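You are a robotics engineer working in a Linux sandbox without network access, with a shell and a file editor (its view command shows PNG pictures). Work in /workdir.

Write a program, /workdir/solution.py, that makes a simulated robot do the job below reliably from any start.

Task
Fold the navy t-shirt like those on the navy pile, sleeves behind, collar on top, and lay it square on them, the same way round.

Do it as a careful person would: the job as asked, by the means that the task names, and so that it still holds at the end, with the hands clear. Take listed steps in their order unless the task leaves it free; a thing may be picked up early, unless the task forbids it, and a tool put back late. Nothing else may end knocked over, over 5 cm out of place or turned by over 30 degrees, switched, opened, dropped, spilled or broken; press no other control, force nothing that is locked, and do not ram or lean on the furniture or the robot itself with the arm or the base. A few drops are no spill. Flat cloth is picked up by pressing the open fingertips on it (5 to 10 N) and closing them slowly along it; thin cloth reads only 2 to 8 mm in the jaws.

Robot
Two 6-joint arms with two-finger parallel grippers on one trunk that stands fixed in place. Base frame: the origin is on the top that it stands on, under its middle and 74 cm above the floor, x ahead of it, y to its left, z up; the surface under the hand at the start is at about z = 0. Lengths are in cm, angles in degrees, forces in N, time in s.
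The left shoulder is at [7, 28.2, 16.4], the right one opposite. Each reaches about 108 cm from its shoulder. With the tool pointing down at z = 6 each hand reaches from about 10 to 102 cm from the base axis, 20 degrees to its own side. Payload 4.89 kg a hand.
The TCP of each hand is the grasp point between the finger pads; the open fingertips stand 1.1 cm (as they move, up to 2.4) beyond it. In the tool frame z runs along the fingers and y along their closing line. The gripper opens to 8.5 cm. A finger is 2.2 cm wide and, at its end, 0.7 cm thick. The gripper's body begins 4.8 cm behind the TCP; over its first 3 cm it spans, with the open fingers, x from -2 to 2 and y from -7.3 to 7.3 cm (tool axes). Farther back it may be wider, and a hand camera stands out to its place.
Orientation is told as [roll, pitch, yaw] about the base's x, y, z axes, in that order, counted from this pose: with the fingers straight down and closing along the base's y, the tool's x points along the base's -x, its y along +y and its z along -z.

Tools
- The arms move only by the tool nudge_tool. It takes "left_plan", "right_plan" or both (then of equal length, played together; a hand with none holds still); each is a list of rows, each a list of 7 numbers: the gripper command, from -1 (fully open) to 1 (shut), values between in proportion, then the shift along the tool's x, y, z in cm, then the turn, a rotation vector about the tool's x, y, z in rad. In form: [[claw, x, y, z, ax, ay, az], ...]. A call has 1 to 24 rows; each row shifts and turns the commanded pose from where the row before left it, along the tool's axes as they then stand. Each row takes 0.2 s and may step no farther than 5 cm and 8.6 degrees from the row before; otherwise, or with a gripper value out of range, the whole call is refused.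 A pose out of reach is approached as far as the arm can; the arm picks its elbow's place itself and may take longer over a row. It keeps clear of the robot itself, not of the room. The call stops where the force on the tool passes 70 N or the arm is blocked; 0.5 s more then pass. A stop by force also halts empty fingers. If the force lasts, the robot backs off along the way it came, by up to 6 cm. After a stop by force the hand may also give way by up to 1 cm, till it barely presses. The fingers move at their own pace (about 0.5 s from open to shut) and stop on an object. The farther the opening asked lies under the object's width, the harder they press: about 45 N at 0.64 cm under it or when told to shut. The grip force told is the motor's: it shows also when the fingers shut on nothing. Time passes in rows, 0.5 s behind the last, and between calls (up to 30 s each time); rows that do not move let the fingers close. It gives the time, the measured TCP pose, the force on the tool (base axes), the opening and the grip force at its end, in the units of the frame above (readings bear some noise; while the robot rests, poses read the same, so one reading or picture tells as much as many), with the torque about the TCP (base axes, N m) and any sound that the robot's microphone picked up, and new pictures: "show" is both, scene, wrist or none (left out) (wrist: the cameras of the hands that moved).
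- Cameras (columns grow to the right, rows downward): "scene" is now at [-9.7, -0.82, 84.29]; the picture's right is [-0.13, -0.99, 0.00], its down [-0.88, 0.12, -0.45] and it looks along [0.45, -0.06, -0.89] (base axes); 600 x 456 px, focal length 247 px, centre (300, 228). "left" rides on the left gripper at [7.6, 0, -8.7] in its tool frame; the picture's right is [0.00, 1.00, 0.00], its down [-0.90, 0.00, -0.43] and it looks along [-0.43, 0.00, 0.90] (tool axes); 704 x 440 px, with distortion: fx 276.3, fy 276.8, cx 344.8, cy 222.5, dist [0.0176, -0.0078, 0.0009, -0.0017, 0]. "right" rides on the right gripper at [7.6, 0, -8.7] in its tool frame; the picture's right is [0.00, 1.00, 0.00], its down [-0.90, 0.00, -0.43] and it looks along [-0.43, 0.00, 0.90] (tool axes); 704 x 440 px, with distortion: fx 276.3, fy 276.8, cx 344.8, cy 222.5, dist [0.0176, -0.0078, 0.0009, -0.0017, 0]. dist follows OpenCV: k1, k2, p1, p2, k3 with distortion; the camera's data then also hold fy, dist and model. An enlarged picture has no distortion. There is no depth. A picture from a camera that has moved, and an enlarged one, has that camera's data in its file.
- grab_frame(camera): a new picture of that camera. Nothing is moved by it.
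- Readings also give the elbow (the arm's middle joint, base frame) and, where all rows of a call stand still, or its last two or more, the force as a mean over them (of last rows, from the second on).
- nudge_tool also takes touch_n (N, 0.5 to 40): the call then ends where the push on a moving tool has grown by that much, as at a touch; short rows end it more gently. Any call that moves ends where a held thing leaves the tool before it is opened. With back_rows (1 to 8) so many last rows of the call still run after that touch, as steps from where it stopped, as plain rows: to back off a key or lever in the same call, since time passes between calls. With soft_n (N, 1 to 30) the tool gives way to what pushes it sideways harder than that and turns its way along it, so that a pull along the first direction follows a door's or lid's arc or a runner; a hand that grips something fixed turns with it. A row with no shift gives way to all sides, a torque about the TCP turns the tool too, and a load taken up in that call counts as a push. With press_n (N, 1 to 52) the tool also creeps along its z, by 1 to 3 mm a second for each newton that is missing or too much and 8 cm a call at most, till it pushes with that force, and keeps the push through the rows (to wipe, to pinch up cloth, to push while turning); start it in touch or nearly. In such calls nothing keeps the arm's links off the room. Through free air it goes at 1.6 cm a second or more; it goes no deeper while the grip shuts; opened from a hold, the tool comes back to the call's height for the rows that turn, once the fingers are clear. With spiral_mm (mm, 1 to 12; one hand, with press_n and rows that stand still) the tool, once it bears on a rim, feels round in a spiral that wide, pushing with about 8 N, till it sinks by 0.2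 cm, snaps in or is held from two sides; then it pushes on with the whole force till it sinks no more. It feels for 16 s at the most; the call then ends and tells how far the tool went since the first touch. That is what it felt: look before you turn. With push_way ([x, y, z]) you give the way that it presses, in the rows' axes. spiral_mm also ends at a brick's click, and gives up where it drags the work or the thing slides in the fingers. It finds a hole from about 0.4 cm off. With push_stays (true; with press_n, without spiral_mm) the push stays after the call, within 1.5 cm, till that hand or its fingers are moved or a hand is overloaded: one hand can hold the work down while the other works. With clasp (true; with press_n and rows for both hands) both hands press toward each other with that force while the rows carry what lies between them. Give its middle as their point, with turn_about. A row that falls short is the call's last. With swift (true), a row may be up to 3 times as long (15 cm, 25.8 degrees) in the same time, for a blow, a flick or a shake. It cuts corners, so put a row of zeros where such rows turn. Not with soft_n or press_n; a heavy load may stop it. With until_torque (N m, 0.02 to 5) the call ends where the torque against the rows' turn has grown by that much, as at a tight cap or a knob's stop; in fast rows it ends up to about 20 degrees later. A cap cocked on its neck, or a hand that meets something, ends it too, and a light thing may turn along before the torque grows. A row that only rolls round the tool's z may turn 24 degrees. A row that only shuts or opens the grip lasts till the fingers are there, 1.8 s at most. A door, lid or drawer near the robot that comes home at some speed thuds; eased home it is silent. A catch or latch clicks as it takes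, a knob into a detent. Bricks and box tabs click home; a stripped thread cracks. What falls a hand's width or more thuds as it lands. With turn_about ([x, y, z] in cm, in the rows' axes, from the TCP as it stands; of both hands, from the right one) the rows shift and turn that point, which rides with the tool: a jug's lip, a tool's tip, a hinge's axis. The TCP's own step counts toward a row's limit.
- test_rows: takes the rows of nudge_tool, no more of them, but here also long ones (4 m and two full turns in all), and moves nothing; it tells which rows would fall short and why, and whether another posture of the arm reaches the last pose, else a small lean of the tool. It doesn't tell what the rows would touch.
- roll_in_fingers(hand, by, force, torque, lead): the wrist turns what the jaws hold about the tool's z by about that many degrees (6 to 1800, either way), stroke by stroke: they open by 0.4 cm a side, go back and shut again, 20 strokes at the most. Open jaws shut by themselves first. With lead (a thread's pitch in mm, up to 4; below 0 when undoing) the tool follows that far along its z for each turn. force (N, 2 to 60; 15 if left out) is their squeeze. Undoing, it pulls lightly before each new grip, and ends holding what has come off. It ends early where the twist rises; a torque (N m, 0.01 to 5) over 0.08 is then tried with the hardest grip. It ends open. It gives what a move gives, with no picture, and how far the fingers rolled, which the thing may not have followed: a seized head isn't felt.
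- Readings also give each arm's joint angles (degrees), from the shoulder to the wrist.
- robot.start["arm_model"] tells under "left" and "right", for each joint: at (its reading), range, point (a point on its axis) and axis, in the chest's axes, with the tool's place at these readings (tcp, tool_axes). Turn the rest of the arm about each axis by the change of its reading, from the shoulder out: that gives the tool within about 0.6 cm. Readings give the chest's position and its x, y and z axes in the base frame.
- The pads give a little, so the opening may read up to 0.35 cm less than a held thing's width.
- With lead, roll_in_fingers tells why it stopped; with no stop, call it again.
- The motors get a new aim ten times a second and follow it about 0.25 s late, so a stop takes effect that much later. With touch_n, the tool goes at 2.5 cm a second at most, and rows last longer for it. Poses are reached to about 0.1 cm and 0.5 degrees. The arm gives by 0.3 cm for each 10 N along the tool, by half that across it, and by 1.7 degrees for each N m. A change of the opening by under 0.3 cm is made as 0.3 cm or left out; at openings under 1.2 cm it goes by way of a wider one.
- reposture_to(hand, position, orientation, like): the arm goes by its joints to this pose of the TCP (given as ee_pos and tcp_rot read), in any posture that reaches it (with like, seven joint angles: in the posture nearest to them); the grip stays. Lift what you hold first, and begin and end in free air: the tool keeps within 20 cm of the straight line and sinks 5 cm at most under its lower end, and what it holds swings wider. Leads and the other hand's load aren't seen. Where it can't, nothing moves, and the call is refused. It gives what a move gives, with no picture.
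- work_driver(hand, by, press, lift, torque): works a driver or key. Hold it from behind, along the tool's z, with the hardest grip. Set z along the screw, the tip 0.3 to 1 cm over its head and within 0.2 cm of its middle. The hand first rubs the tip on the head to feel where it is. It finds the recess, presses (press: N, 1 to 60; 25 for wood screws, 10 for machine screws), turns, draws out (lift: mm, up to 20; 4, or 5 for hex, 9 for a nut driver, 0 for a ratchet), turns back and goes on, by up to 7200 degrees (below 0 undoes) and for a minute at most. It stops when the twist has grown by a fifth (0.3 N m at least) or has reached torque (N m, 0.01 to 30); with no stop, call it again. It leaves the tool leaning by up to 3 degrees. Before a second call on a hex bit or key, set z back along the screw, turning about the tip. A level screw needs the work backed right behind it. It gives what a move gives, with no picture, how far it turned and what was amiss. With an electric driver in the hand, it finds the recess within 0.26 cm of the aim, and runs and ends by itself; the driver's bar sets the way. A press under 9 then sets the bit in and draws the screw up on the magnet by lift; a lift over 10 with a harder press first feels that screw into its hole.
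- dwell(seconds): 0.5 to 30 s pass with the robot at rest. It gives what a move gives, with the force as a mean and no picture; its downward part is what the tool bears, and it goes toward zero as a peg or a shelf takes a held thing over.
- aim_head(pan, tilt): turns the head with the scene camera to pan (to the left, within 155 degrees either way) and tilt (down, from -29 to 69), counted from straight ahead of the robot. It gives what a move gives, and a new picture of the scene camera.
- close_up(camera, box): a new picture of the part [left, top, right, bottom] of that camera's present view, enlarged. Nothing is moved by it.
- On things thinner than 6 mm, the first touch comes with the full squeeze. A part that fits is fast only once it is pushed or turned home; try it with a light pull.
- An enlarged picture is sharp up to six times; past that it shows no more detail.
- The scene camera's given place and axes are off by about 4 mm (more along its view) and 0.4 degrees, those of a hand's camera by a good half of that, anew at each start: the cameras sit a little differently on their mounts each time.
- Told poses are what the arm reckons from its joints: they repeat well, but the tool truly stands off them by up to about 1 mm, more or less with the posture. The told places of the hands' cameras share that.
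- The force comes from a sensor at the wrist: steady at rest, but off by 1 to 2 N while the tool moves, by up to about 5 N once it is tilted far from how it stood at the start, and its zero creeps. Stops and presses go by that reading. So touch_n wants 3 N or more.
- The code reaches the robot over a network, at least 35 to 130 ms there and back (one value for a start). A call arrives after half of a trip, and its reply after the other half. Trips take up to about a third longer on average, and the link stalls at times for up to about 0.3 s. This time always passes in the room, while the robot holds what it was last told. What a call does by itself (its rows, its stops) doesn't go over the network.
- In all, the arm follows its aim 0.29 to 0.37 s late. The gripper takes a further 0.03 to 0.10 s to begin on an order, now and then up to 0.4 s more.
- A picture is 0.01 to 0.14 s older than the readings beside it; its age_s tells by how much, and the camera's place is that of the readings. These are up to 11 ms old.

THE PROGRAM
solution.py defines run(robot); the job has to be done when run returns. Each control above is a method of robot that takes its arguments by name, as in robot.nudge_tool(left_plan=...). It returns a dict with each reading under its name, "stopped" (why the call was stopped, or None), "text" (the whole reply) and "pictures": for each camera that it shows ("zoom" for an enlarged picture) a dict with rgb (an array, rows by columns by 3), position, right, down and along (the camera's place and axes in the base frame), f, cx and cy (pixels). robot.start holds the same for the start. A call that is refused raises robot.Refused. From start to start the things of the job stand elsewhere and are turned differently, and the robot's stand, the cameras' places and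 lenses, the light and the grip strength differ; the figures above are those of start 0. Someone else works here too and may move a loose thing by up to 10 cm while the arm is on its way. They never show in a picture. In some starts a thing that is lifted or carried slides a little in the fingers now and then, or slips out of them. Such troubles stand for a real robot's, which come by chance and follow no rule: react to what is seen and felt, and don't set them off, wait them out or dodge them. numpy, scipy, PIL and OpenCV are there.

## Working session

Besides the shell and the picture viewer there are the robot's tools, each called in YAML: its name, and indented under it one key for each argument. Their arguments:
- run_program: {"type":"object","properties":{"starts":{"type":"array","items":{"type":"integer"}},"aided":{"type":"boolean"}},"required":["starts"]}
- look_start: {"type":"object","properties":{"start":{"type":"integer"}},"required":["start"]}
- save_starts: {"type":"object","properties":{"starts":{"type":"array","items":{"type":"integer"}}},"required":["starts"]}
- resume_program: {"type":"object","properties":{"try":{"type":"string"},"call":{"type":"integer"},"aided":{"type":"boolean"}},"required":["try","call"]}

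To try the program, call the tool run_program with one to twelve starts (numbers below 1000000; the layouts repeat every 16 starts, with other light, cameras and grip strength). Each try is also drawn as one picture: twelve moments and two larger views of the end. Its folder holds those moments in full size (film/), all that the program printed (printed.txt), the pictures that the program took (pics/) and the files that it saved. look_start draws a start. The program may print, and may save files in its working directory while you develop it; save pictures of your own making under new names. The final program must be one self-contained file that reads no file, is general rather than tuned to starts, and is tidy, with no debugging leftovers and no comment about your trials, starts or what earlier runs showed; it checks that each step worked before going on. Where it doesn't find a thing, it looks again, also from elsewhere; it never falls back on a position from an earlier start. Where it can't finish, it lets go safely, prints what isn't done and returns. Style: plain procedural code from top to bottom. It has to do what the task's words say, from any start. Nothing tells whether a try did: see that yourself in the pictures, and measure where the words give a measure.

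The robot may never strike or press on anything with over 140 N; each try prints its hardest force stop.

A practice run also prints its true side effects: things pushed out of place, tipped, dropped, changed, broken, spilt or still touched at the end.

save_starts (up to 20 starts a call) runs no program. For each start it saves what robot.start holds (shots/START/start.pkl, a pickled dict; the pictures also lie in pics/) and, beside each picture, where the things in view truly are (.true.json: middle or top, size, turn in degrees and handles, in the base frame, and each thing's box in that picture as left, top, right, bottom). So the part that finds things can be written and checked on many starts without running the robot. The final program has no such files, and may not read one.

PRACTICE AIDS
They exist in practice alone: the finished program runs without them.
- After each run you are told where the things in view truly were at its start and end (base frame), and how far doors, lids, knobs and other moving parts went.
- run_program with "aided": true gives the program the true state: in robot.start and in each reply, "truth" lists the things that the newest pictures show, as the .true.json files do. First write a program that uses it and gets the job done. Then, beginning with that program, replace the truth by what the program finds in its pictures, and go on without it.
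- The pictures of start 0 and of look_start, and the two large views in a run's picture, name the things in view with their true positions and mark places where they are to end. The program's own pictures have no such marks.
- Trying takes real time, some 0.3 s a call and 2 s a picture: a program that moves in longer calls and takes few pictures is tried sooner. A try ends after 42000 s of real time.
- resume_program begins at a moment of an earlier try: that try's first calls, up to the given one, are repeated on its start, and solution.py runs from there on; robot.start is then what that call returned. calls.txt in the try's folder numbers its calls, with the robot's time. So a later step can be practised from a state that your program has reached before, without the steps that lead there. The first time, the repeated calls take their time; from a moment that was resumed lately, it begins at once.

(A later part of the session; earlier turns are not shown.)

```bash
cd /workdir; for r in $(ls -d runs/0[1-5]*_start* | cut -c6-8 | sort -u); do f=$(ls runs/${r}_start*/solution.py | head -1); echo $r $(grep -hE '^(HEM_SHORT|PACKET_PIN|SHOULDER_PIN) =' $f | cut -c1-22) $(grep -hE '^COLLAR = ' $f | cut -c1-130) $(head -qn1 runs/${r}_start*/log.txt 2>/dev/null | cut -d' ' -f2- | sort -u | tr '\n' ' ' | cut -c1-260); done 2>/dev/null | uniq -f1; cat work/sigs.py | cut -c1-200 | tail -n 12; cat work/var.py
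```

```text
010 {'set': 1.0, 'a': -0.5, 'b': 4.0, 'rg': 15, 'al': 10, 'pf': 8, 'hh': 2.0, 'te': 45, 'eh': 1.2} {'set': 2.0, 'a': -0.3, 'b': 5.0, 'rg': 15, 'al': 10, 'pf': 6, 'eh': 2.2, 'nudge': 6} {'set': 3.0, 'a': 1.0, 'b': 5.5, 'rg': 27, 'al': 8, 'pf': 8, 'hh': 2.0, 'te': 3
011 {'set': 1.0, 'a': -0.5, 'b': 4.0, 'rg': 15, 'al': 10, 'pf': 8, 'hh': 2.0, 'te': 45, 'eh': 1.2} {'set': 3.0, 'a': 1.0, 'b': 6.0, 'rg': 0, 'al': 8, 'pf': 8, 'hh': 2.4, 'ew': 3.5, 'eh': 2.0} {'set': 3.5, 'a': 2.0, 'b': 6.5, 'rg': 0, 'al': 0, 'pf': 6, 'hh': 2.0, '
012 {'set': 1.0, 'a': -0.5, 'b': 4.0, 'rg': 15, 'al': 10, 'pf': 8, 'hh': 2.0, 'te': 45, 'eh': 1.2} {'set': 2.0, 'a': -0.3, 'b': 5.0, 'rg': 0, 'al': 0, 'pf': 6, 'hh': 2.0, 'nudge': 3} {'set': 2.0, 'a': -0.3, 'b': 5.0, 'rg': 15, 'al': 10, 'pf': 6, 'eh': 2.2, 'nudge'
013 {'dh': 0.5, 'ss': 0, 'sb': 0.5, 'hsp': 0, 'eb': 2} {'dh': 0.9, 'cap': 30, 'st': 5, 'esp': 1} {'pf': 6, 'st': 1.5} {'set': 2.0, 'a': 0.2, 'b': 4.5, 'ss': 0, 'sb': 0.5, 'p': 2.6, 'hsp': 0, 'hp': 2.4, 'eb': 2, 'ew': 4.5} {'set': 3.2, 'a': 0.2, 'b': 5.5, 'pf': 11,
014 {'hs': 0.7, 'hh': 1.3, 'eh': 1.6} {'hs': 1.4, 'hh': 2.0, 'esp': 0, 'a': 1.6} {'p': 2.8, 'hp': 2.6, 'so': 0.2, 'v': 1.9} {'p': 2.8, 'st': 1, 'so': 0.5, 'esp': 0, 'set': 4.2, 'b': 6.2} {'sf': 1.2, 'set': 3.2, 'a': 0.6, 'b': 5.5, 'pf': 11} {'sn': 3, 'dh': 0.85, '
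015 w=0.56,0.75 z=10.12,10.02
016 {'esp': 0, 'hso': 0.7} {'esp': 0, 'inset': 2.2} {'esp': 0, 'p': 2.5, 'hp': 2.3} {'esp': 0, 'set': 1.2, 'a': -0.3, 'b': 4.6, 'dh': 0.3, 'pf': 6} {'esp': 0} {'hso': 0.1} {'inset': 2.2, 'hh': 2.0} {'ll': 35} {'lo': 1.5} {'p': 2.5, 'hp': 2.3, 'lo': 1.5} {'sn': 5}
017 t=97.2 w=1.84,1.8 z=10.1,10.23
018 w=3.67,3.55 z=9.76,9.83
019 {'a': 1.2, 'b': 6.8, 'epu': 1.8} {'a': 1.5, 'b': 6.2, 'set': 2.7} {'a': 1.7, 'b': 6.2, 'set': 3.1, 'v': 1.4, 'hpu': 1.4} {'a': 1.7, 'b': 6.2, 'set': 3.1} {'a': 1.7, 'b': 6.6, 'hw': 3.2, 'hpu': 0.4, 'hc': 7} {'a': 1.7, 'b': 6.6, 'inset': 2.4, 'hpu': 1.4} {'a':
020 {'eso': -1.2, 'es': 7.8, 'set': 4.5, 'b': 7.2, 'a': 2.0} {'eso': -1.2, 'es': 7.8, 'set': 4.5, 'b': 7.2} {'eso': -1.2, 'es': 7.8, 'so': -0.4} {'eso': -1.2, 'es': 7.8, 'sp': 1.6} {'eso': -1.2, 'es': 7.8} {'set': 4.5, 'b': 7.0, 'a': 2.0, 'so': -0.4} {'set': 4.5,
021 {'eh': 1.7, 'epu': 2.6, 'eph': 0.0, 'efw': 1.0, 'lo': -1.5} {'eh': 1.7, 'epu': 2.6, 'eph': 0.0, 'efw': 1.0, 'ss': 0, 'sg': 0.45} {'eh': 1.7, 'epu': 2.6, 'eph': 0.0, 'efw': 1.0, 'ss': 0} {'eh': 1.7, 'epu': 2.6, 'eph': 0.0, 'efw': 1.0} {'lo': -1.5} {'sg': 0.18}
022 {'b': 7.0, 'sw': 3.5} {'b': 7.3, 'epu': 3.4, 'eh': 2.1} {'b': 7.3} {'hst': 0, 'hpu': 1.2, 'hph': 0.2, 'hfw': 0.8, 'set': 2.8} {'hst': 0, 'hpu': 2.0, 'hph': 0.2, 'hfw': 0.8, 'b': 7.3, 'epu': 3.4} {'hst': 0, 'hpu': 2.0, 'hph': 0.2, 'hfw': 0.8, 'b': 7.3} {'hst':
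023 {'ec': 0.4} {'ec': 1.2} {'es': 1} {'set': 4.9, 'b': 8.0, 'a': 1.8, 'epu': 4.4, 'ec': 0.4} {'set': 4.9, 'b': 8.0, 'a': 1.8, 'epu': 4.4, 'ec': 1.2} {'set': 4.9, 'b': 8.0, 'a': 1.8, 'epu': 4.4, 'es': 1} {'set': 4.9, 'b': 8.0, 'a': 1.8, 'epu': 4.4} {'set': 4.9, 'b
024 {'epu': 1.2, 'eph': 0.4, 'efw': 0.3, 'es': 1, 'lo': -2.5} {'epu': 1.2, 'eph': 0.4, 'efw': 0.3, 'es': 1} {'epu': 1.2, 'eph': 0.4, 'efw': 0.3} {'es': 1, 'lo': -2.5} {'es': 1} {'lo': -2.5} {'set': 4.4, 'b': 7.8, 'ec': 1.3, 'epu': 0.5, 'eph': 0.4, 'efw': 0.3, 'es'
025 HEM_SHORT = 3.9 PACKET_PIN = 7.0 SHOULDER_PIN = 1.6 COLLAR = {"opening": 5.5, "push": ((3.0, 0), (4.0, 8)), "hold": -1.3, "stroke": 7.0} {'HEM_SHORT': 4.3, 'PACKET_PIN': 7.6} {}
026 HEM_SHORT = 3.9 PACKET_PIN = 7.0 SHOULDER_PIN = 1.6 COLLAR = {"opening": 5.5, "push": ((3.0, 0), (4.0, 8)), "hold": -1.3, "stroke": 7.0} {'COLLAR': {'opening': 5.5, 'push': ((0.8, 0.4), (1.1, 8)), 'hold': -1.3, 'stroke': 7.0, 'ease': 1.0}} {'COLLAR': {'opening': 5.5, 'push': ((0.8, 0.4), (1.1, 8)), 'hold': -2.0, 'stroke': 7.5, 'ease': 1.0, 'force': 8, 'gauge': 0.45}} {'COLLAR': {'opening': 5.5,
027 HEM_SHORT = 3.9 PACKET_PIN = 7.0 SHOULDER_PIN = 1.6 COLLAR = {"opening": 5.5, "push": ((0.8, 0.4), (1.1, 8)), "hold": -1.6, "stroke": 7.2} {'SIDE': {'opening': 2.2, 'push': ((0.8, 0.4), (1.1, 5)), 'hold': -1.2, 'stroke': 6.5}, 'HEM': {'opening': 4.5, 'push': ((0.9, 0.4), (1.2, 5)), 'hold': -1.0, 'stroke': 6.5}} {}
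028 HEM_SHORT = 3.9 PACKET_PIN = 7.0 SHOULDER_PIN = 1.6 COLLAR = {"opening": 5.5, "push": ((0.8, 0.4), (1.1, 8)), "hold": -1.6, "stroke": 7.2} {}
029 HEM_SHORT = 3.9 PACKET_PIN = 7.0 SHOULDER_PIN = 1.6 COLLAR = {"opening": 5.5, "push": ((0.8, 0.4), (1.1, 8)), "hold": -1.6, "stroke": 7.2} {'cuts': [2, 5, 8, 11, 14]}
030 HEM_SHORT = 3.9 PACKET_PIN = 7.0 SHOULDER_PIN = 1.6 COLLAR = {"opening": 5.5, "push": ((0.8, 0.4), (1.1, 8)), "hold": -1.6, "sink": 1.2, "stroke": 7.2} {'cuts': [8, 14, 18]}
031 HEM_SHORT = 3.9 PACKET_PIN = 7.0 SHOULDER_PIN = 1.6 COLLAR = {"opening": 5.5, "push": ((0.8, 0.4), (1.1, 8)), "hold": -1.6, "sink": 1.2, "stroke": 7.2} {}
032 HEM_SHORT = 3.9 PACKET_PIN = 7.0 SHOULDER_PIN = 1.6 COLLAR = {"opening": 5.5, "push": ((0.8, 0.4), (1.1, 8)), "hold": -1.6, "sink": 1.2, "stroke": 7.2} left hand would fall short: row 16 (row 16: the arm would meet the other arm; short by 1.8 cm and 2.0 degrees; no clear posture reaches the last pose from here; it does with the tool turned by [5.0, -14.0, 0.0] degrees about the base axes)
033 HEM_SHORT = 3.9 PACKET_PIN = 7.0 SHOULDER_PIN = 1.6 COLLAR = {"opening": 5.5, "push": ((0.8, 0.4), (1.1, 8)), "hold": -1.6, "sink": 1.2, "stroke": 7.2} ok ok ok ok ok ok ok ok ok
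034 HEM_SHORT = 3.9 PACKET_PIN = 7.0 SHOULDER_PIN = 1.6 COLLAR = {"opening": 5.5, "push": ((0.8, 0.4), (1.1, 8)), "hold": -1.6, "sink": 1.2, "stroke": 7.2} {'cuts': [8, 11, 14, 17, 20]}
035 HEM_SHORT = 3.9 PACKET_PIN = 7.0 SHOULDER_PIN = 1.6 COLLAR = {"opening": 5.5, "push": ((0.8, 0.4), (1.1, 8)), "hold": -1.6, "sink": 1.2, "stroke": 7.2, "skim": (0.35, 1.1)} {}
036 HEM_SHORT = 3.9 PACKET_PIN = 7.0 SHOULDER_PIN = 1.6 COLLAR = {"opening": 5.5, "push": ((0.8, 0.4), (1.1, 8)), "hold": -1.6, "sink": 1.2, "stroke": 7.2, "skim": (0.35, 1.1)} {'force': 4, 'skim': (0.45, 0.45)}
037 HEM_SHORT = 3.9 PACKET_PIN = 7.0 SHOULDER_PIN = 1.6 COLLAR = {"opening": 5.5, "push": ((0.8, 0.4), (1.1, 8)), "hold": -1.6, "sink": 1.2, "stroke": 7.2, "skim": (0.35, 1.1)} {'force': 2.5, 'skim': (0.45, 0.6)}
038 HEM_SHORT = 3.9 PACKET_PIN = 7.0 SHOULDER_PIN = 1.6 COLLAR = {"opening": 5.5, "push": ((0.8, 0.4), (1.1, 8)), "hold": -1.6, "sink": 1.2, "stroke": 7.2, "skim": (0.35, 1.1)} {'force': 7, 'skim': (0.45, 0.45), 'stroke': 5.2}
040 HEM_SHORT = 3.9 PACKET_PIN = 7.0 SHOULDER_PIN = 1.6 COLLAR = {"opening": 5.5, "push": ((0.8, 0.4), (1.1, 8)), "hold": -1.6, "sink": 1.2, "stroke": 5.3} {'SIDE': {'opening': 2.2, 'push': ((0.8, 0.4), (1.1, 5)), 'hold': -1.2, 'sink': 0.2, 'stroke': 4.4}, 'HEM': {'opening': 4.5, 'push': ((0.9, 0.4), (1.2, 5)), 'hold': -1.0, 'sink': 0.2, 'stroke': 4.3}} {}
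041 HEM_SHORT = 3.9 PACKET_PIN = 7.0 SHOULDER_PIN = 1.6 COLLAR = {"opening": 5.5, "push": ((0.8, 0.4), (1.1, 8)), "hold": -1.6, "sink": 1.2, "stroke": 5.3} {'stroke': 4.4}
042 HEM_SHORT = 3.9 PACKET_PIN = 7.0 SHOULDER_PIN = 1.6 COLLAR = {"opening": 5.5, "push": ((0.8, 0.4), (1.1, 8)), "hold": -1.6, "sink": 1.2, "stroke": 5.3} {'stroke': 5.6, 'room': 2.4, 'pull': 1}
043 HEM_SHORT = 3.9 PACKET_PIN = 7.0 SHOULDER_PIN = 1.6 COLLAR = {"opening": 5.5, "push": ((0.8, 0.4), (1.1, 8)), "hold": -1.6, "sink": 1.2, "stroke": 5.3} {'stroke': 5.6, 'room': 3.5, 'pull': 1}
044 HEM_SHORT = 3.9 PACKET_PIN = 7.0 SHOULDER_PIN = 1.6 COLLAR = {"opening": 5.5, "push": ((0.8, 0.4), (1.1, 8)), "hold": -1.6, "sink": 1.2, "stroke": 5.3} {}
046 HEM_SHORT = 3.9 PACKET_PIN = 7.0 SHOULDER_PIN = 1.6 COLLAR = {"opening": 5.5, "push": ((0.8, 0.4), (1.1, 8)), "hold": -1.6, "sink": 1.2, "stroke": 5.3} {'out': (0, 0, 0.8)}
047 HEM_SHORT = 3.9 PACKET_PIN = 7.0 SHOULDER_PIN = 1.6 COLLAR = {"opening": 5.5, "push": ((0.8, 0.4), (1.1, 8)), "hold": -1.6, "sink": 1.2, "stroke": 5.3} {'out': (0, 0, 0)}
048 HEM_SHORT = 3.9 PACKET_PIN = 7.0 SHOULDER_PIN = 1.6 COLLAR = {"opening": 5.5, "push": ((0.8, 0.4), (1.1, 8)), "hold": -1.6, "sink": 1.2, "stroke": 5.3} {'out': (-0.3, 0.5, 0.5)}
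049 HEM_SHORT = 3.9 PACKET_PIN = 7.0 SHOULDER_PIN = 1.6 COLLAR = {"opening": 5.5, "push": ((0.8, 0.4), (1.1, 8)), "hold": -1.6, "sink": 1.2, "stroke": 5.3} {'out': (0, 0, 1.8)}
050 HEM_SHORT = 3.9 PACKET_PIN = 7.0 SHOULDER_PIN = 1.6 COLLAR = {"opening": 5.5, "push": ((0.8, 0.4), (1.1, 8)), "hold": -1.6, "sink": 1.2, "stroke": 5.3} {'out': (0, 0, 1.0), 'stroke': 6.8}
051 HEM_SHORT = 3.9 PACKET_PIN = 7.0 SHOULDER_PIN = 1.6 COLLAR = {"opening": 5.5, "push": ((0.8, 0.4), (1.1, 8)), "hold": -1.6, "sink": 1.2, "stroke": 5.3, "apart": 1.7} {}
052 HEM_SHORT = 3.9 PACKET_PIN = 7.0 SHOULDER_PIN = 1.6 COLLAR = {"opening": 5.5, "push": ((0.8, 0.4), (1.1, 8)), "hold": -1.6, "sink": 1.2, "stroke": 5.3, "apart": 1.7} {'out': (0, 0, 0), 'apart': 1.7}
053 HEM_SHORT = 3.9 PACKET_PIN = 7.0 SHOULDER_PIN = 1.6 COLLAR = {"opening": 5.5, "push": ((0.8, 0.4), (1.1, 8)), "hold": -1.6, "sink": 1.2, "stroke": 5.3, "apart": 1.7} {}
054 HEM_SHORT = 3.9 PACKET_PIN = 7.0 SHOULDER_PIN = 1.6 COLLAR = {"opening": 5.5, "push": ((0.8, 0.4), (1.1, 8)), "hold": -1.6, "sink": 1.2, "stroke": 5.3} {}
055 HEM_SHORT = 3.9 PACKET_PIN = 7.0 SHOULDER_PIN = 1.6 COLLAR = {"opening": 5.5, "push": ((0.8, 0.4), (1.1, 8)), "hold": -1.6, "sink": 1.2, "stroke": 5.3} [ 23.3 -22.6 0. ] -13.4 22.1 18.4 [38.61 3.42] 0.912 [ 24.1 -20.8 0. ] -18.4 21.9 18.3 [36.83 2.53] 0.916 [ 26.6 -24.3 0. ] 13.7 22.3 18.3 [39.64 2.92] 0.911 [ 27.1 -25.7 0. ] 2.4 22.1 18.3 [37.11 3.96] 0.917 [ 27.4 -25.2 0. ] -10.6 21.9 18.4 [39
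056 HEM_SHORT = 3.9 PACKET_PIN = 7.0 SHOULDER_PIN = 1.6 COLLAR = {"opening": 5.5, "push": ((0.8, 0.4), (1.1, 8)), "hold": -1.6, "sink": 1.2, "stroke": 5.3} {}
SIG = {(278.9, 56.63): 3, (237.3, 51.05): 39, (247.0, 54.08): 23, (260.8, 55.29): 8, (230.0, 66.79): 5, (254.7, 52.01): 26, (255.2, 52.18): 9, (237.0, 54.67): 2, (233.3, 66.02): 11, (243.1, 56.99): 13
def startno(robot):
    f=robot.start['pictures']['scene']['f']; x=robot.start['left_ee_pos'][0]
    return SIG[min(SIG,key=lambda k:abs(k[0]-f)+abs(k[1]-x))]
VARIANTS = {}
```

```bash
cd /workdir; cp work/src.py work/src_056.py; wc work/src.py; cat work/src.py
```

```text
  985  6582 49193 work/src.py
"""Fold the spread navy t-shirt like those on the navy pile and lay it square on them.

The shirt lies chest down with its hem toward the robot. Both sides are folded in with their sleeves, and the hem is
folded up to the shoulders. The packet is turned round on the table, taken by shoulders and hem together, and laid
down on the pile from its fold to its collar, which brings the chest on top.

Lengths are in cm, angles in degrees, forces in N. A heading is a direction on the table, counted from x toward y.
A pose is (position, tool frame, opening). A line is the outline of a thing, as points on the table. A grip is a dict:
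    pin     where the inner fingertip is set on the cloth
    inward  the direction from the edge into the cloth, in which the edge is then carried
    frame   the tool frame
    step    how much lower the cloth lies under the outer fingertip
    via     a point in free air on the way to the pin
    end     where the pinched point is to come to lie
    edge    how it is let go there
"""
import cv2
import numpy as np
from scipy.spatial import cKDTree
from scipy.spatial.transform import Rotation

HANDS = {"left": 1, "right": -1}
UP = np.array([0.0, 0.0, 1.0])
OPEN = 8.5                              # the gripper's full opening
TIP = 2.35                              # nearly shut fingertips stand this far beyond the TCP
LINK = 5.7                              # the fingers swing on links this long, which draw them in as they open
CAMERA = np.array([7.6, 0.0, -8.7])     # hand camera in the tool frame
CELL = 0.15                             # cm per pixel of a top view
CLOTH_ROWS = 8                          # most rows in a call that lays cloth over
PRESS_ROWS = 10                         # most rows in a call that presses on it
SETTLE = 8                              # rows at rest in which a press builds up
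TRIES = 3                               # attempts at each step

SLACK = 2.0                             # a side that stands out by less than this counts as folded in
SIDE_PIN = 2.8                          # pin from the edge of a side
LEAST_FLAP = 7.1                        # a narrower flap is too stiff to turn over cleanly
FOLD_BEHIND = 4.0                       # the fold of a side should lie at least this far behind the grip's end
HEM_PIN = 2.6                           # pin from the hem
HEM_INSET = 1.8                         # pin from the side, at the hem
HEM_SHORT = 3.9                         # the hem is laid this far short of the collar's points
PACKET_PIN = 7.0                        # pin from the collar's points, so that it stands on the folded-up hem
SHOULDER_PIN = 1.6                      # the outer fingertip from the collar's points
HEM_STEP = 0.7                          # the folded-up hem lies this much higher than the shoulders
ANY_CLOTH = 0.13                        # least opening of jaws that hold cloth
ALL_LAYERS = 0.58                       # least opening of jaws that hold both shoulder and hem
SKIM = 0.45                             # a stroking fingertip passes this much above the one that holds the cloth
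TWIST = 2.0                             # a hanging shirt comes down turned to the left by this much
COLLAR_BAND = 0.15                      # contrast at which a collar counts as folded back

# How an edge is let go and stroked flat:
#     opening     the opening that frees it
#     push        the (run, rise) of the fingertips as they tip it over and leave it
#     hold, sink  the holding fingertip's place ahead of the grip's end and under it
#     stroke      the opening at the end of the stroke
SIDE = {"opening": 2.2, "push": ((0.8, 0.4), (1.1, 5)), "hold": -1.2, "sink": 0.2, "stroke": 5.6}
HEM = {"opening": 4.5, "push": ((0.9, 0.4), (1.2, 5)), "hold": -1.0, "sink": 0.2, "stroke": 5.6}
COLLAR = {"opening": 5.5, "push": ((0.8, 0.4), (1.1, 8)), "hold": -1.6, "sink": 1.2, "stroke": 5.3}

# The robot, its last reading, how far each hand camera sits off its place, and the pins where the cloth looked amiss.
state = {}


class Unfinished(Exception):
    """The job cannot be carried on; the text says what is wrong."""


# ---------------------------------------------------------------- geometry

def unit(heading):
    return np.array([np.cos(np.radians(heading)), np.sin(np.radians(heading)), 0.0])


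def about(axis, degrees):
    return Rotation.from_rotvec(np.asarray(axis, float) * np.radians(degrees)).as_matrix()


def upright(heading):
    """The tool frame that points straight down and closes across a heading, with its camera looking along it."""
    return about(UP, heading) @ np.diag([-1.0, 1.0, -1.0])


def turn_between(frame, other):
    """The rotation vector, in a frame's own axes, that turns it into another."""
    return Rotation.from_matrix(frame.T @ other).as_rotvec()


def area(line):
    return cv2.contourArea(line[:, :2].astype(np.float32))


def centroid(line):
    m = cv2.moments(line[:, :2].astype(np.float32))
    return np.array([m["m10"] / m["m00"], m["m01"] / m["m00"], 0.0])


def depth_in(line, points):
    """How far each point lies inside an outline; below zero outside."""
    polygon = line[:, :2].astype(np.float32)
    return np.array([cv2.pointPolygonTest(polygon, (x, y), True) for x, y, _ in points])


def extreme(line, direction):
    """The corner of an outline that lies farthest in a direction."""
    score = line @ direction / np.linalg.norm(direction)
    return line[score > score.max() - 0.1].mean(axis=0)


def rectangle(line, heading):
    """Middle, heading (the one nearest to that given), length and width of the box round an outline."""
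    (x, y), _, angle = cv2.minAreaRect(line[:, :2].astype(np.float32))
    heading += (angle - heading + 45) % 90 - 45
    return np.array([x, y, 0.0]), heading, np.ptp(line @ unit(heading)), np.ptp(line @ unit(heading + 90))


def gap_to(pile, point):
    """How far a point on the table lies from the pile."""
    offset = point - pile["middle"]
    return np.hypot(max(abs(offset @ unit(pile["heading"])) - pile["length"] / 2, 0),
                    max(abs(offset @ unit(pile["heading"] + 90)) - pile["width"] / 2, 0))


# ------------------------------------------------------------------ motion

def pose(hand):
    """A hand's position and tool frame as last read."""
    reading = state["reading"]
    turn = Rotation.from_euler("xyz", reading[hand + "_tcp_rot"], degrees=True).as_matrix()
    return np.array(reading[hand + "_ee_pos"], float), turn @ upright(0)


def jaws(hand):
    return state["reading"][hand + "_gripper_width"]


def row(opening, shift=(0, 0, 0), turn=(0, 0, 0)):
    return [float(value) for value in (np.clip(1 - 2 * opening / OPEN, -1, 1), *shift, *turn)]


def rows_for(start, path):
    """Rows that lead from one pose through a list of poses."""
    return [row(opening, frame.T @ (goal - position), turn_between(frame, goal_frame))
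            for (position, frame, *_), (goal, goal_frame, opening) in zip([start] + path, path)]


def nudge(plans, **options):
    """Play rows for one hand or both; tells whether they ran to their end."""
    robot = state["robot"]
    try:
        state["reading"] = robot.nudge_tool(**{hand + "_plan": rows for hand, rows in plans.items()}, **options)
    except robot.Refused:
        import sys; log("   stopped: REFUSED", sys.exc_info()[1])  #L
        state["reading"] = robot.dwell(seconds=0.5)
        return False
    if state["reading"]["stopped"]: log("   stopped:", state["reading"]["stopped"])  #L
    return not state["reading"]["stopped"]


def portions(total, most):
    """Slices that part so many rows evenly into calls."""
    size = int(np.ceil(total / np.ceil(total / most)))
    return [slice(first, first + size) for first in range(0, total, size)]


def press(plans, force):
    """Play rows while the hands press down with a force."""
    for part in portions(max(map(len, plans.values())), PRESS_ROWS):
        if not nudge({hand: rows[part] for hand, rows in plans.items()}, press_n=force):
            break


def feasible(paths):
    """Whether the arms can pass through these poses together."""
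    plans = {hand + "_plan": rows_for(pose(hand), path) for hand, path in paths.items()}
    try:
        return "every row" in state["robot"].test_rows(**plans)["text"]
    except state["robot"].Refused:
        return False


def move(legs, step=4.5, turn=8.3, most=24, show="none", **options):
    """Take the hands together along straight legs, each ending at a pose; tells whether they came to the last."""
    paths = {hand: [pose(hand)] for hand in legs}
    for goals in zip(*legs.values()):
        strides = [(path, *path[-1][:2], goal[0] - path[-1][0], turn_between(path[-1][1], goal[1]), goal[2])
                   for path, goal in zip(paths.values(), goals)]
        count = 1 + int(max(max(np.linalg.norm(shift) / step, np.degrees(np.linalg.norm(swing)) / turn)
                            for _, _, _, shift, swing, _ in strides))
        for path, position, frame, shift, swing, opening in strides:
            path += [(position + shift * part, frame @ Rotation.from_rotvec(swing * part).as_matrix(), opening)
                     for part in np.arange(1, count + 1) / count]
    parts = portions(max(map(len, paths.values())) - 1, most)
    for part in parts:
        plans = {hand: rows_for(pose(hand), path[1:][part]) for hand, path in paths.items()}
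        if not nudge(plans, show=show if part == parts[-1] else "none", **options):
            return False
    return True


def progress(paths):
    """The index of the pose that the hands have come to on their paths."""
    misses = [[np.linalg.norm(position - pose(hand)[0]) for position, _, _ in path] for hand, path in paths.items()]
    return int(np.argmin(np.sum(misses, axis=0)))


def lift(hands, opening):
    """Raise the hands straight up till no cloth can cling to them."""
    goals = {hand: [(pose(hand)[0] + 10 * UP, pose(hand)[1], opening)] for hand in hands}
    if not move(goals):
        move(goals)


def rolling(degrees, pace):
    """Rows that turn an open hand to the left about the upright."""
    count = int(np.ceil(abs(degrees) / pace))
    return [row(OPEN, turn=(0, 0, -np.radians(degrees) / count))] * count


# ------------------------------------------------------------------ vision

def grid(centre, reach, z, heading=0):
    """The points of a square round a centre at height z; rows run along the heading, columns to its left."""
    steps = np.arange(-reach, reach, CELL)
    return np.r_[centre[:2], z] + steps[:, None, None] * unit(heading) + steps[None, :, None] * unit(heading + 90)


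def top_view(picture, z, centre, reach, heading=0):
    """A picture as seen from above, on the grid round a centre."""
    rays = grid(centre, reach, z, heading) - picture["position"]
    depth = np.maximum(rays @ picture["along"], 1e-3)
    a, b = rays @ picture["right"] / depth, rays @ picture["down"] / depth
    r2 = np.minimum(a * a + b * b, 4)
    k1, k2, p1, p2, k3 = picture.get("dist", np.zeros(5))
    gain = 1 + k1 * r2 + k2 * r2 ** 2 + k3 * r2 ** 3
    a, b = a * gain + 2 * p1 * a * b + p2 * (r2 + 2 * a * a), b * gain + p1 * (r2 + 2 * b * b) + 2 * p2 * a * b
    columns = np.clip(picture["cx"] + picture["f"] * a - 0.5, -9, 9999)
    rows = np.clip(picture["cy"] + picture.get("fy", picture["f"]) * b - 0.5, -9, 9999)
    rgb = cv2.GaussianBlur(np.asarray(picture["rgb"], np.float32), (0, 0), 0.7)
    return cv2.remap(rgb, columns.astype(np.float32), rows.astype(np.float32), cv2.INTER_LINEAR)


def colours(view):
    """Red, green and blue of a top view as parts of the white table's, which takes the colour cast out."""
    white = view.min(axis=2)
    table = np.median(view[white >= np.percentile(white[white > 0], 85)], axis=0) if white.any() else 1
    return np.moveaxis(view / table + 0.03, 2, 0)


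def navy_pixels(view):
    r, g, b = colours(view)
    mask = ((b > 1.38 * r) & (b > 1.28 * g) & (g < 1.42 * r) & (b < 2.6 * r)).astype(np.uint8)
    return cv2.morphologyEx(mask, cv2.MORPH_OPEN, np.ones((3, 3), np.uint8))


def navy_mask(view, thinnest):
    """The navy patches of a top view, filled in, as far as they are at least so wide."""
    mask = cv2.morphologyEx(navy_pixels(view), cv2.MORPH_CLOSE, np.ones((5, 5), np.uint8))
    cv2.drawContours(mask, cv2.findContours(mask, cv2.RETR_EXTERNAL, cv2.CHAIN_APPROX_SIMPLE)[0], -1, 1, cv2.FILLED)
    size = int(thinnest / CELL) | 1
    return cv2.morphologyEx(mask, cv2.MORPH_OPEN, cv2.getStructuringElement(cv2.MORPH_ELLIPSE, (size, size)))


def outlines(mask, centre, reach):
    """The outlines of a mask's patches, the largest first."""
    contours = cv2.findContours(mask, cv2.RETR_EXTERNAL, cv2.CHAIN_APPROX_NONE)[0]
    found = [np.c_[c[:, 0, ::-1] * CELL + centre[:2] - reach, np.zeros(len(c))] for c in contours]
    return sorted((line for line in found if area(line) > 40), key=area, reverse=True)


def navy_things(picture, z):
    """The outlines of the navy things on the table in front of the robot, the largest first."""
    centre, reach = np.array([40.0, 0.0, 0.0]), 66
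    mask = navy_mask(top_view(picture, z, centre, reach), 2)
    mask[:int((reach - 32) / CELL)] = mask[int((reach + 34) / CELL):] = 0
    return [line for line in outlines(mask, centre, reach) if area(line) > 80]


def outline_near(picture, z, spot, thinnest, reach=42):
    """The outline of the navy patch at a spot, or None."""
    def distance(line):
        return np.linalg.norm((centroid(line) - spot)[:2])

    found = outlines(navy_mask(top_view(picture, z, spot, reach), thinnest), spot, reach)
    return min((line for line in found if distance(line) < 18), key=lambda line: distance(line) / area(line),
               default=None)


def picture_of(hand):
    """A hand's latest picture, with its camera set where it truly sits."""
    picture = state["reading"]["pictures"][hand]
    return dict(picture, position=picture["position"] + pose(hand)[1] @ state["mounts"][hand])


def around(hand, spot, reach=24):
    """The table round a spot in a hand's latest picture: its points, which are navy and which are bare."""
    view = top_view(picture_of(hand), 0.5, spot, reach)
    r, _, b = colours(view)
    return grid(spot, reach, 0), navy_pixels(view) > 0, (b > 0.55) & (b < 1.25 * r)


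def height_of_print(pictures, spot):
    """The height at which two pictures of a printed shirt agree best."""
    def misfit(z):
        a, b = (top_view(picture, z, spot, 7).sum(axis=2).ravel() for picture in pictures)
        return -np.corrcoef(a, b)[0, 1]

    z = min(np.arange(0, 16, 0.5), key=misfit)
    return min(np.arange(z - 0.5, z + 0.5, 0.1), key=misfit)


def collar_folded_back(pictures, z, pile):
    """Whether the top shirt's collar is folded back: it then shows as a light band between two shadows."""
    neck, contrast = pile["middle"] + (pile["length"] / 2 - 5.5) * unit(pile["heading"]), 0
    for picture in pictures:
< truncated lines 316-707 >
    """Slide the spread shirt away from the trunk if its hem is too near; gives its outline and heading."""
    for attempt in range(TRIES + 1):
        line = look(spot, 50, 0, 0.2)
        spot, heading = centroid(line), mirror_axis(line)
        log("shirt", spot.round(1), heading, round(area(line)))  #L
        if abs(heading) > 45:
            raise Unfinished("the t-shirt does not lie with its hem toward the robot")
        if line[:, 0].min() > 13.5:
            return line, heading
        if attempt < TRIES:
            pull(line, heading, (15 - line[:, 0].min()) * unit(0))
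    raise Unfinished("the t-shirt could not be brought into reach")


# ----------------------------------------------- step 2: fold the sides in

def side_grips(line, heading, side, flaps):
    """Ways to take the hem's corner and the cuff and to lay them over by their flaps, the most upright first."""
    along, inward = unit(heading), -side * unit(heading + 90)
    hem, cuff = side_corners(line, heading, side)
    log("side", side, hem.round(1), cuff.round(1), np.round(flaps, 1))  #L

    def grip(corner, flap, height, lean, via):
        pin, span = corner + SIDE_PIN * inward, 2 * (max(flap, LEAST_FLAP) - SIDE_PIN)
        return {"pin": pin + 0.3 * UP, "inward": inward, "frame": about(unit(heading + 90), lean) @ upright(heading),
                "step": 0, "via": via + 17 * UP, "end": pin + span * inward + height * UP, "edge": SIDE,
                "needed": flap >= SLACK}

    near, far = list(HANDS)[::side]
    choices = []
    for hem_lean, cuff_lean in ((0, 0), (12, 0), (22, 0), (30, 0), (33, 0), (36, 0), (33, 12), (38, 20)):
        at_hem = grip(hem + (1.0 if hem_lean else 1.3) * along, flaps[0], 1.0, hem_lean, hem + 14 * along - 2 * inward)
        at_cuff = grip(cuff - (1.0 if cuff_lean else 0.3) * along, flaps[1], 1.0 if side > 0 else 1.3, cuff_lean,
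                       cuff + 4 * along)
        choices.append({near: at_hem, far: dict(at_cuff, via=at_cuff["via"] + 31 * inward)})
        if side < 0:
            choices.append({far: at_hem, near: at_cuff})
    return choices


def fold_side(line, heading, side, goal, pile):
    """Fold one side in with its sleeve till the shirt's spans are those of the goal; gives its outline."""
    along, outward = unit(heading), side * unit(heading + 90)
    for _ in range(TRIES + 1):
        flaps = spans(line, heading) - goal
        gap = min(gap_to(pile, corner) for corner in side_corners(line, heading, side))
        log("flaps", np.round(flaps, 1)); log("gap", round(gap, 1))  #L
        crowded = gap < 4.2
        if crowded:
            corner = extreme(line, -outward - along) + 4 * outward
            slide({"left": corner + 9 * along, "right": corner + 36 * along}, heading, (gap - 5.7) * outward)
        else:
            grips = first_in_reach(side_grips(line, heading, side, flaps), SIDE_PIN + 1, 11)
            if grips:
                fold_over(grips, line, pile, SIDE_PIN + 1, 11)
            else:
                pull_to_middle(line, heading)
        line = look(centroid(line), 50, 0, 0.2) if side > 0 or crowded else look(centroid(line), 42, -90, 0.4)
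        if max(spans(line, heading) - goal) < SLACK:
            log("flaps", np.round(spans(line, heading) - goal, 1))  #L
            return line
    raise Unfinished("a side of the t-shirt could not be folded in")


# ------------------------------------------------- step 3: fold the hem up

def hem_grips(line, heading):
    """Ways to take the hem's corners and to lay them a little short of the shoulders, the most upright first."""
    seen = rectangle(line[(line - centroid(line)) @ unit(heading) > 0], heading)[1]
    heading = seen if abs(seen - heading) > 6 else heading
    along, across = unit(heading), unit(heading + 90)
    top = line[line @ along > np.max(line @ along) - 9]
    neck = np.max(top @ along) * along + (np.max(top @ across) + np.min(top @ across)) / 2 * across
    end = neck - (HEM_SHORT + HEM_PIN) * along + 1.6 * UP
    corners = {hand: extreme(line, side * across - along) for hand, side in HANDS.items()}
    half = np.linalg.norm(corners["left"] - corners["right"]) / 2 - HEM_INSET
    log("hem", neck.round(1), round(seen, 1), round(np.ptp(top @ across), 1), round(2 * (half + HEM_INSET), 1), round(np.ptp(line @ along), 1))  #L

    def grip(corner, side, lean):
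        pin = corner - side * HEM_INSET * across + HEM_PIN * along
        frame = about(along, side * lean if side * neck[1] > 0 else 0) @ upright(heading - 90 * side)
        return {"pin": pin + 0.4 * UP, "inward": along, "frame": frame, "step": 0,
                "via": pin + 10 * along + 4 * side * across + 15 * UP, "end": end + side * half * across, "edge": HEM}

    # On a narrow hem one hand leans outward, so that the wrists have room.
    leans = (0, 8, 16) if half > 5.7 else (-12, -6, 0)
    return [{hand: grip(corners[hand], side, lean) for hand, side in HANDS.items()} for lean in leans]


def fold_hem(line, heading, pile):
    """Fold the lower half of the strip up over the sleeves; gives the outline of the packet."""
    for _ in range(TRIES):
        grips = first_in_reach(hem_grips(line, heading), HEM_PIN + 1, 15)
        if grips:
            fold_over(grips, line, pile, HEM_PIN + 1, 15)
        else:
            pull_to_middle(line, heading)
        line = look(centroid(line) + 11 * unit(heading), 32, -90, 0.5)
        _, _, length, width = rectangle(line, heading)
        if same_size(pile, length, width):
            return line
        if length < 1.6 * pile["length"]:
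            break
        line = look(centroid(line), 42, -90, 0.4)
    raise Unfinished("the t-shirt is not folded to the size of those on the pile")


# ------------------------------------------- step 4: turn the packet round

def turn_round(line):
    """Turn the packet on the table under the open fingertips till its collar faces the robot; gives its outline."""
    for attempt in range(TRIES + 1):
        shirt = folded_shape(line)
        angle = (90 - shirt["heading"]) % 360 - 270
        if abs(angle) < 10:
            return line
        if attempt < TRIES:
            if angle < -60:
                nudge({"left": rolling(180, 23)})
            if move({"left": [(shirt["middle"] + rise * UP, pose("left")[1], OPEN) for rise in (7, 2.6)]}):
                press({"left": [row(OPEN)] * 3 + rolling(angle + np.copysign(4, angle), 16)}, 10)
            log("spin", brief())  #L
            lift(["left"], OPEN)
            line = look(shirt["middle"], 30, -90, 0.5)
    raise Unfinished("the folded t-shirt could not be turned round")


# ---------------------------------------------- step 5: lay it on the pile

def laying_poses(shirt, pile, hand, lean):
    """Poses that bring the hanging shirt to the pile's near edge and lay it down toward the collar, and its grip."""
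    heading, hang = pile["heading"] - TWIST, shirt["hang"]
    onward, across = unit(heading), unit(heading + 90)
    start = (pile["middle"] - (shirt["length"] / 2 + BACK) * onward  #L
             + (shirt["shoulders"][hand] - 0.7 * shirt["centre"]) * across + pile["height"] * UP)  #L
    #Fstart = (pile["middle"] - (shirt["length"] / 2 - 0.4) * onward
    #F         + (shirt["shoulders"][hand] - 0.7 * shirt["centre"]) * across + pile["height"] * UP)
    # The hands lean away from the trunk while they are near it: (run, rise, pitch, roll) of the fingertips.
    stops = [(9, hang + 3.5, 21, 27), (-1.2, hang + 2.5, 35, 27), (-0.7, hang, 35, 27),
             (0.45 * hang - 1.5, 0.62 * hang, 35, 27), (hang - 3, 5.5, 17, (27 + lean) / 2), (hang, 2.3, 0, lean)]
    path = []
    for run, rise, pitch, tilt in stops:
        drift = DRIFT[0] + (DRIFT[1] - DRIFT[0]) * run / hang  #L
        #Fdrift = 0.9 - 1.3 * run / hang     # the shirt hangs a little to the right of leaning hands
        frame = about(across, pitch) @ about(onward, -tilt) @ upright(heading - 90 * HANDS[hand])
        path.append(tip_pose(start + run * onward + drift * across + rise * UP, frame, 0))
    return path, {"inward": onward, "frame": frame, "end": start + hang * onward + 3.0 * UP, "edge": COLLAR}


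def plan_laying(shirt, pile, lead):
    """The paths and grips of the most upright way to lay the shirt on the pile, after these leading poses."""
    # Where no way leaves room for the whole stroke at the end, one will do that leaves room to let go.
    for ending in (slice(None), slice(2)):
        for lean in (0, 6, 10, 15, 21, 27, 36):
            paths, grips = {}, {}
            for hand in HANDS:
                paths[hand], grips[hand] = laying_poses(shirt, pile, hand, lean)
            if feasible({hand: lead[hand] + paths[hand] + ending_poses(grips[hand])[ending] for hand in HANDS}):
                log("end pose", lean, ending)  #L
                return paths, grips
    raise Unfinished("the pile is out of the arms' reach")


def pick_up(line, pile):
    """Take the packet by shoulders and hem together and let it hang; gives its shape as it lay."""
    depth, margin = PACKET_PIN, SHOULDER_PIN
    for _ in range(TRIES + 1):
        shirt = packet_shape(line)
        inward, across = -unit(shirt["heading"]), -unit(shirt["heading"] + 90)
        opening, shirt["hang"] = min(depth - margin, OPEN - 0.5), shirt["length"] - depth
        stops = (0.7, 3), (4.5, 8.5), (12, shirt["hang"] - 3), (12, shirt["hang"] + pile["height"] + 3)
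        grips, hover, rising = {}, {}, {}
        for hand, side in HANDS.items():
            pin = (shirt["middle"] + (depth - shirt["collar"]) * inward + shirt["shoulders"][hand] * across
                   + (0.3 + HEM_STEP) * UP)
            frame = upright(shirt["heading"] + 90 * side)
            grips[hand] = {"pin": pin, "inward": inward, "frame": frame, "step": HEM_STEP,
                           "via": pin + 5 * side * across + 15 * UP}
            hover[hand] = approach(grips[hand], opening)
            rising[hand] = [straddle(grips[hand], 0)] + [tip_pose(pin + run * inward + rise * UP, frame, 0)
                                                         for run, rise in stops]
        plan_laying(shirt, pile, {hand: hover[hand] + rising[hand] for hand in HANDS})
        if move(hover, show="wrist") and still_there(grips, line, pile):
            if not pinch(grips, opening, 10, ALL_LAYERS):
                depth += 0.7
            elif not move({hand: rising[hand][1:3] for hand in HANDS}, step=3, show="wrist") or left_behind(grips):
                margin += 0.5 if margin < SHOULDER_PIN else -0.5
            elif move({hand: rising[hand][3:] for hand in HANDS}, step=3) and min(map(jaws, HANDS)) > ALL_LAYERS - 0.07:
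                log("hang", brief())  #L
                return shirt
            else:
                log("lost", brief())  #L
                depth += 0.7
            at = progress(rising)
            move({hand: path[at::-1] for hand, path in rising.items()}, step=3)
            unpinch(grips, opening)
        lift(HANDS, opening)
        line = look(shirt["middle"], 30, -90, 0.5)
    raise Unfinished("the folded t-shirt could not be picked up with all its layers")


def lay_down(shirt, pile):
    """Lay the hanging shirt on the pile and let go of its shoulders; gives the grips there."""
    paths, grips = plan_laying(shirt, pile, {hand: [] for hand in HANDS})
    for part, step in ((slice(0, 2), 3), (slice(2, None), 2.5)):
        legs = {hand: path[part] for hand, path in paths.items()}
        if not move(legs, step=step, turn=7):
            # What is still held goes the rest of the way, so that nothing falls.
            if not any(jaws(hand) > ANY_CLOTH for hand in HANDS):
                raise Unfinished("the folded t-shirt slipped from the hands on its way to the pile")
            at = progress(legs)
            move({hand: path[at:] for hand, path in legs.items()}, step=step, turn=7)
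    log("laid", brief())  #L
    press({hand: [row(0)] * 5 for hand in HANDS}, 5)
    log("touch", brief())  #L
    for hand, grip in grips.items():
        grip["end"][2] += pose(hand)[0][2] - tip_pose(grip["end"], grip["frame"], 0)[0][2] + 1.0
    smooth_out(grips)
    return grips


def stack(line, pile):
    """Bring the packet onto the pile, wherever that stands by now; gives the grips at its shoulders."""
    pile_line, _ = see_pile(pile["middle"], pile["height"] - 1)
    if pile_line is None:
        raise Unfinished("the navy pile was lost from sight")
    pile.update(folded_shape(pile_line))
    before = pile_in_scene(pile)
    shirt = pick_up(line, pile)
    after = pile_in_scene(pile)
    if before and after:
        shift, hidden = after[0] - before[0], np.abs(np.subtract(after[2:], before[2:])).sum()
        if np.linalg.norm(shift) > 1.5 + hidden:
            pile.update(middle=pile["middle"] + shift, heading=pile["heading"] + after[1] - before[1])
    return lay_down(shirt, pile)


# -------------------------------------------------- step 6: check the pile

def check_pile(pile, grips):
    """See that the shirt lies square on the pile, print up; a collar that is folded back is stroked flat."""
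    for attempt in range(TRIES):
        now = measure_pile(pile["middle"], (pile["middle"] + [14, 34, 26], upright(-90), OPEN))
        truth("end")  #L
        if now is None or now["height"] < pile["height"] + 0.5 or now["print"] < 0.3 * pile["print"]:
            raise Unfinished("the t-shirt does not lie chest up on the pile")
        if not collar_folded_back(now["pictures"], now["height"], pile):
            break
        if attempt == TRIES - 1:
            raise Unfinished("the t-shirt's collar does not lie flat")
        for hand in ("right", "left"):
            move({hand: [stroke_pose(grips[hand], 1.4, 12)]})
        stroke(grips, farther=1.9)
    if now["emblem"] @ pile["emblem"] < 0:
        raise Unfinished("the t-shirt does not lie the same way round as the pile")
    beyond = max(gap_to(pile, point) for point in now["outline"])
    shift = np.linalg.norm(now["middle"] + now["emblem"] - pile["middle"] - pile["emblem"])
    log("final", round(beyond, 1), round(shift, 1))  #L
    if beyond > 2.5 or shift > 3.5:
        raise Unfinished("the t-shirt does not lie square on the pile")


def run(robot):
    state.update(robot=robot, reading=robot.start, mounts={hand: np.zeros(3) for hand in HANDS}, doubted=[])
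    try:
        spot, pile = find_things()
        line, heading = bring_in_reach(calibrate(spot))
        line = fold_side(line, heading, 1, (spans(line, heading) + pile["width"]) / 2 + [0.3, 0.9], pile)
        line = fold_side(line, heading, -1, pile["width"] + np.array([0.2, 0.7]), pile)
        truth("strip")  #L
        line = fold_hem(line, heading, pile)
        truth("packet")  #L
        line = turn_round(line)
        truth("spun")  #L
        grips = stack(line, pile)
        check_pile(pile, grips)
        extra(pile)  #L
    except (Unfinished, robot.Refused) as problem:
        let_go()
        print("Not done:", problem)
```

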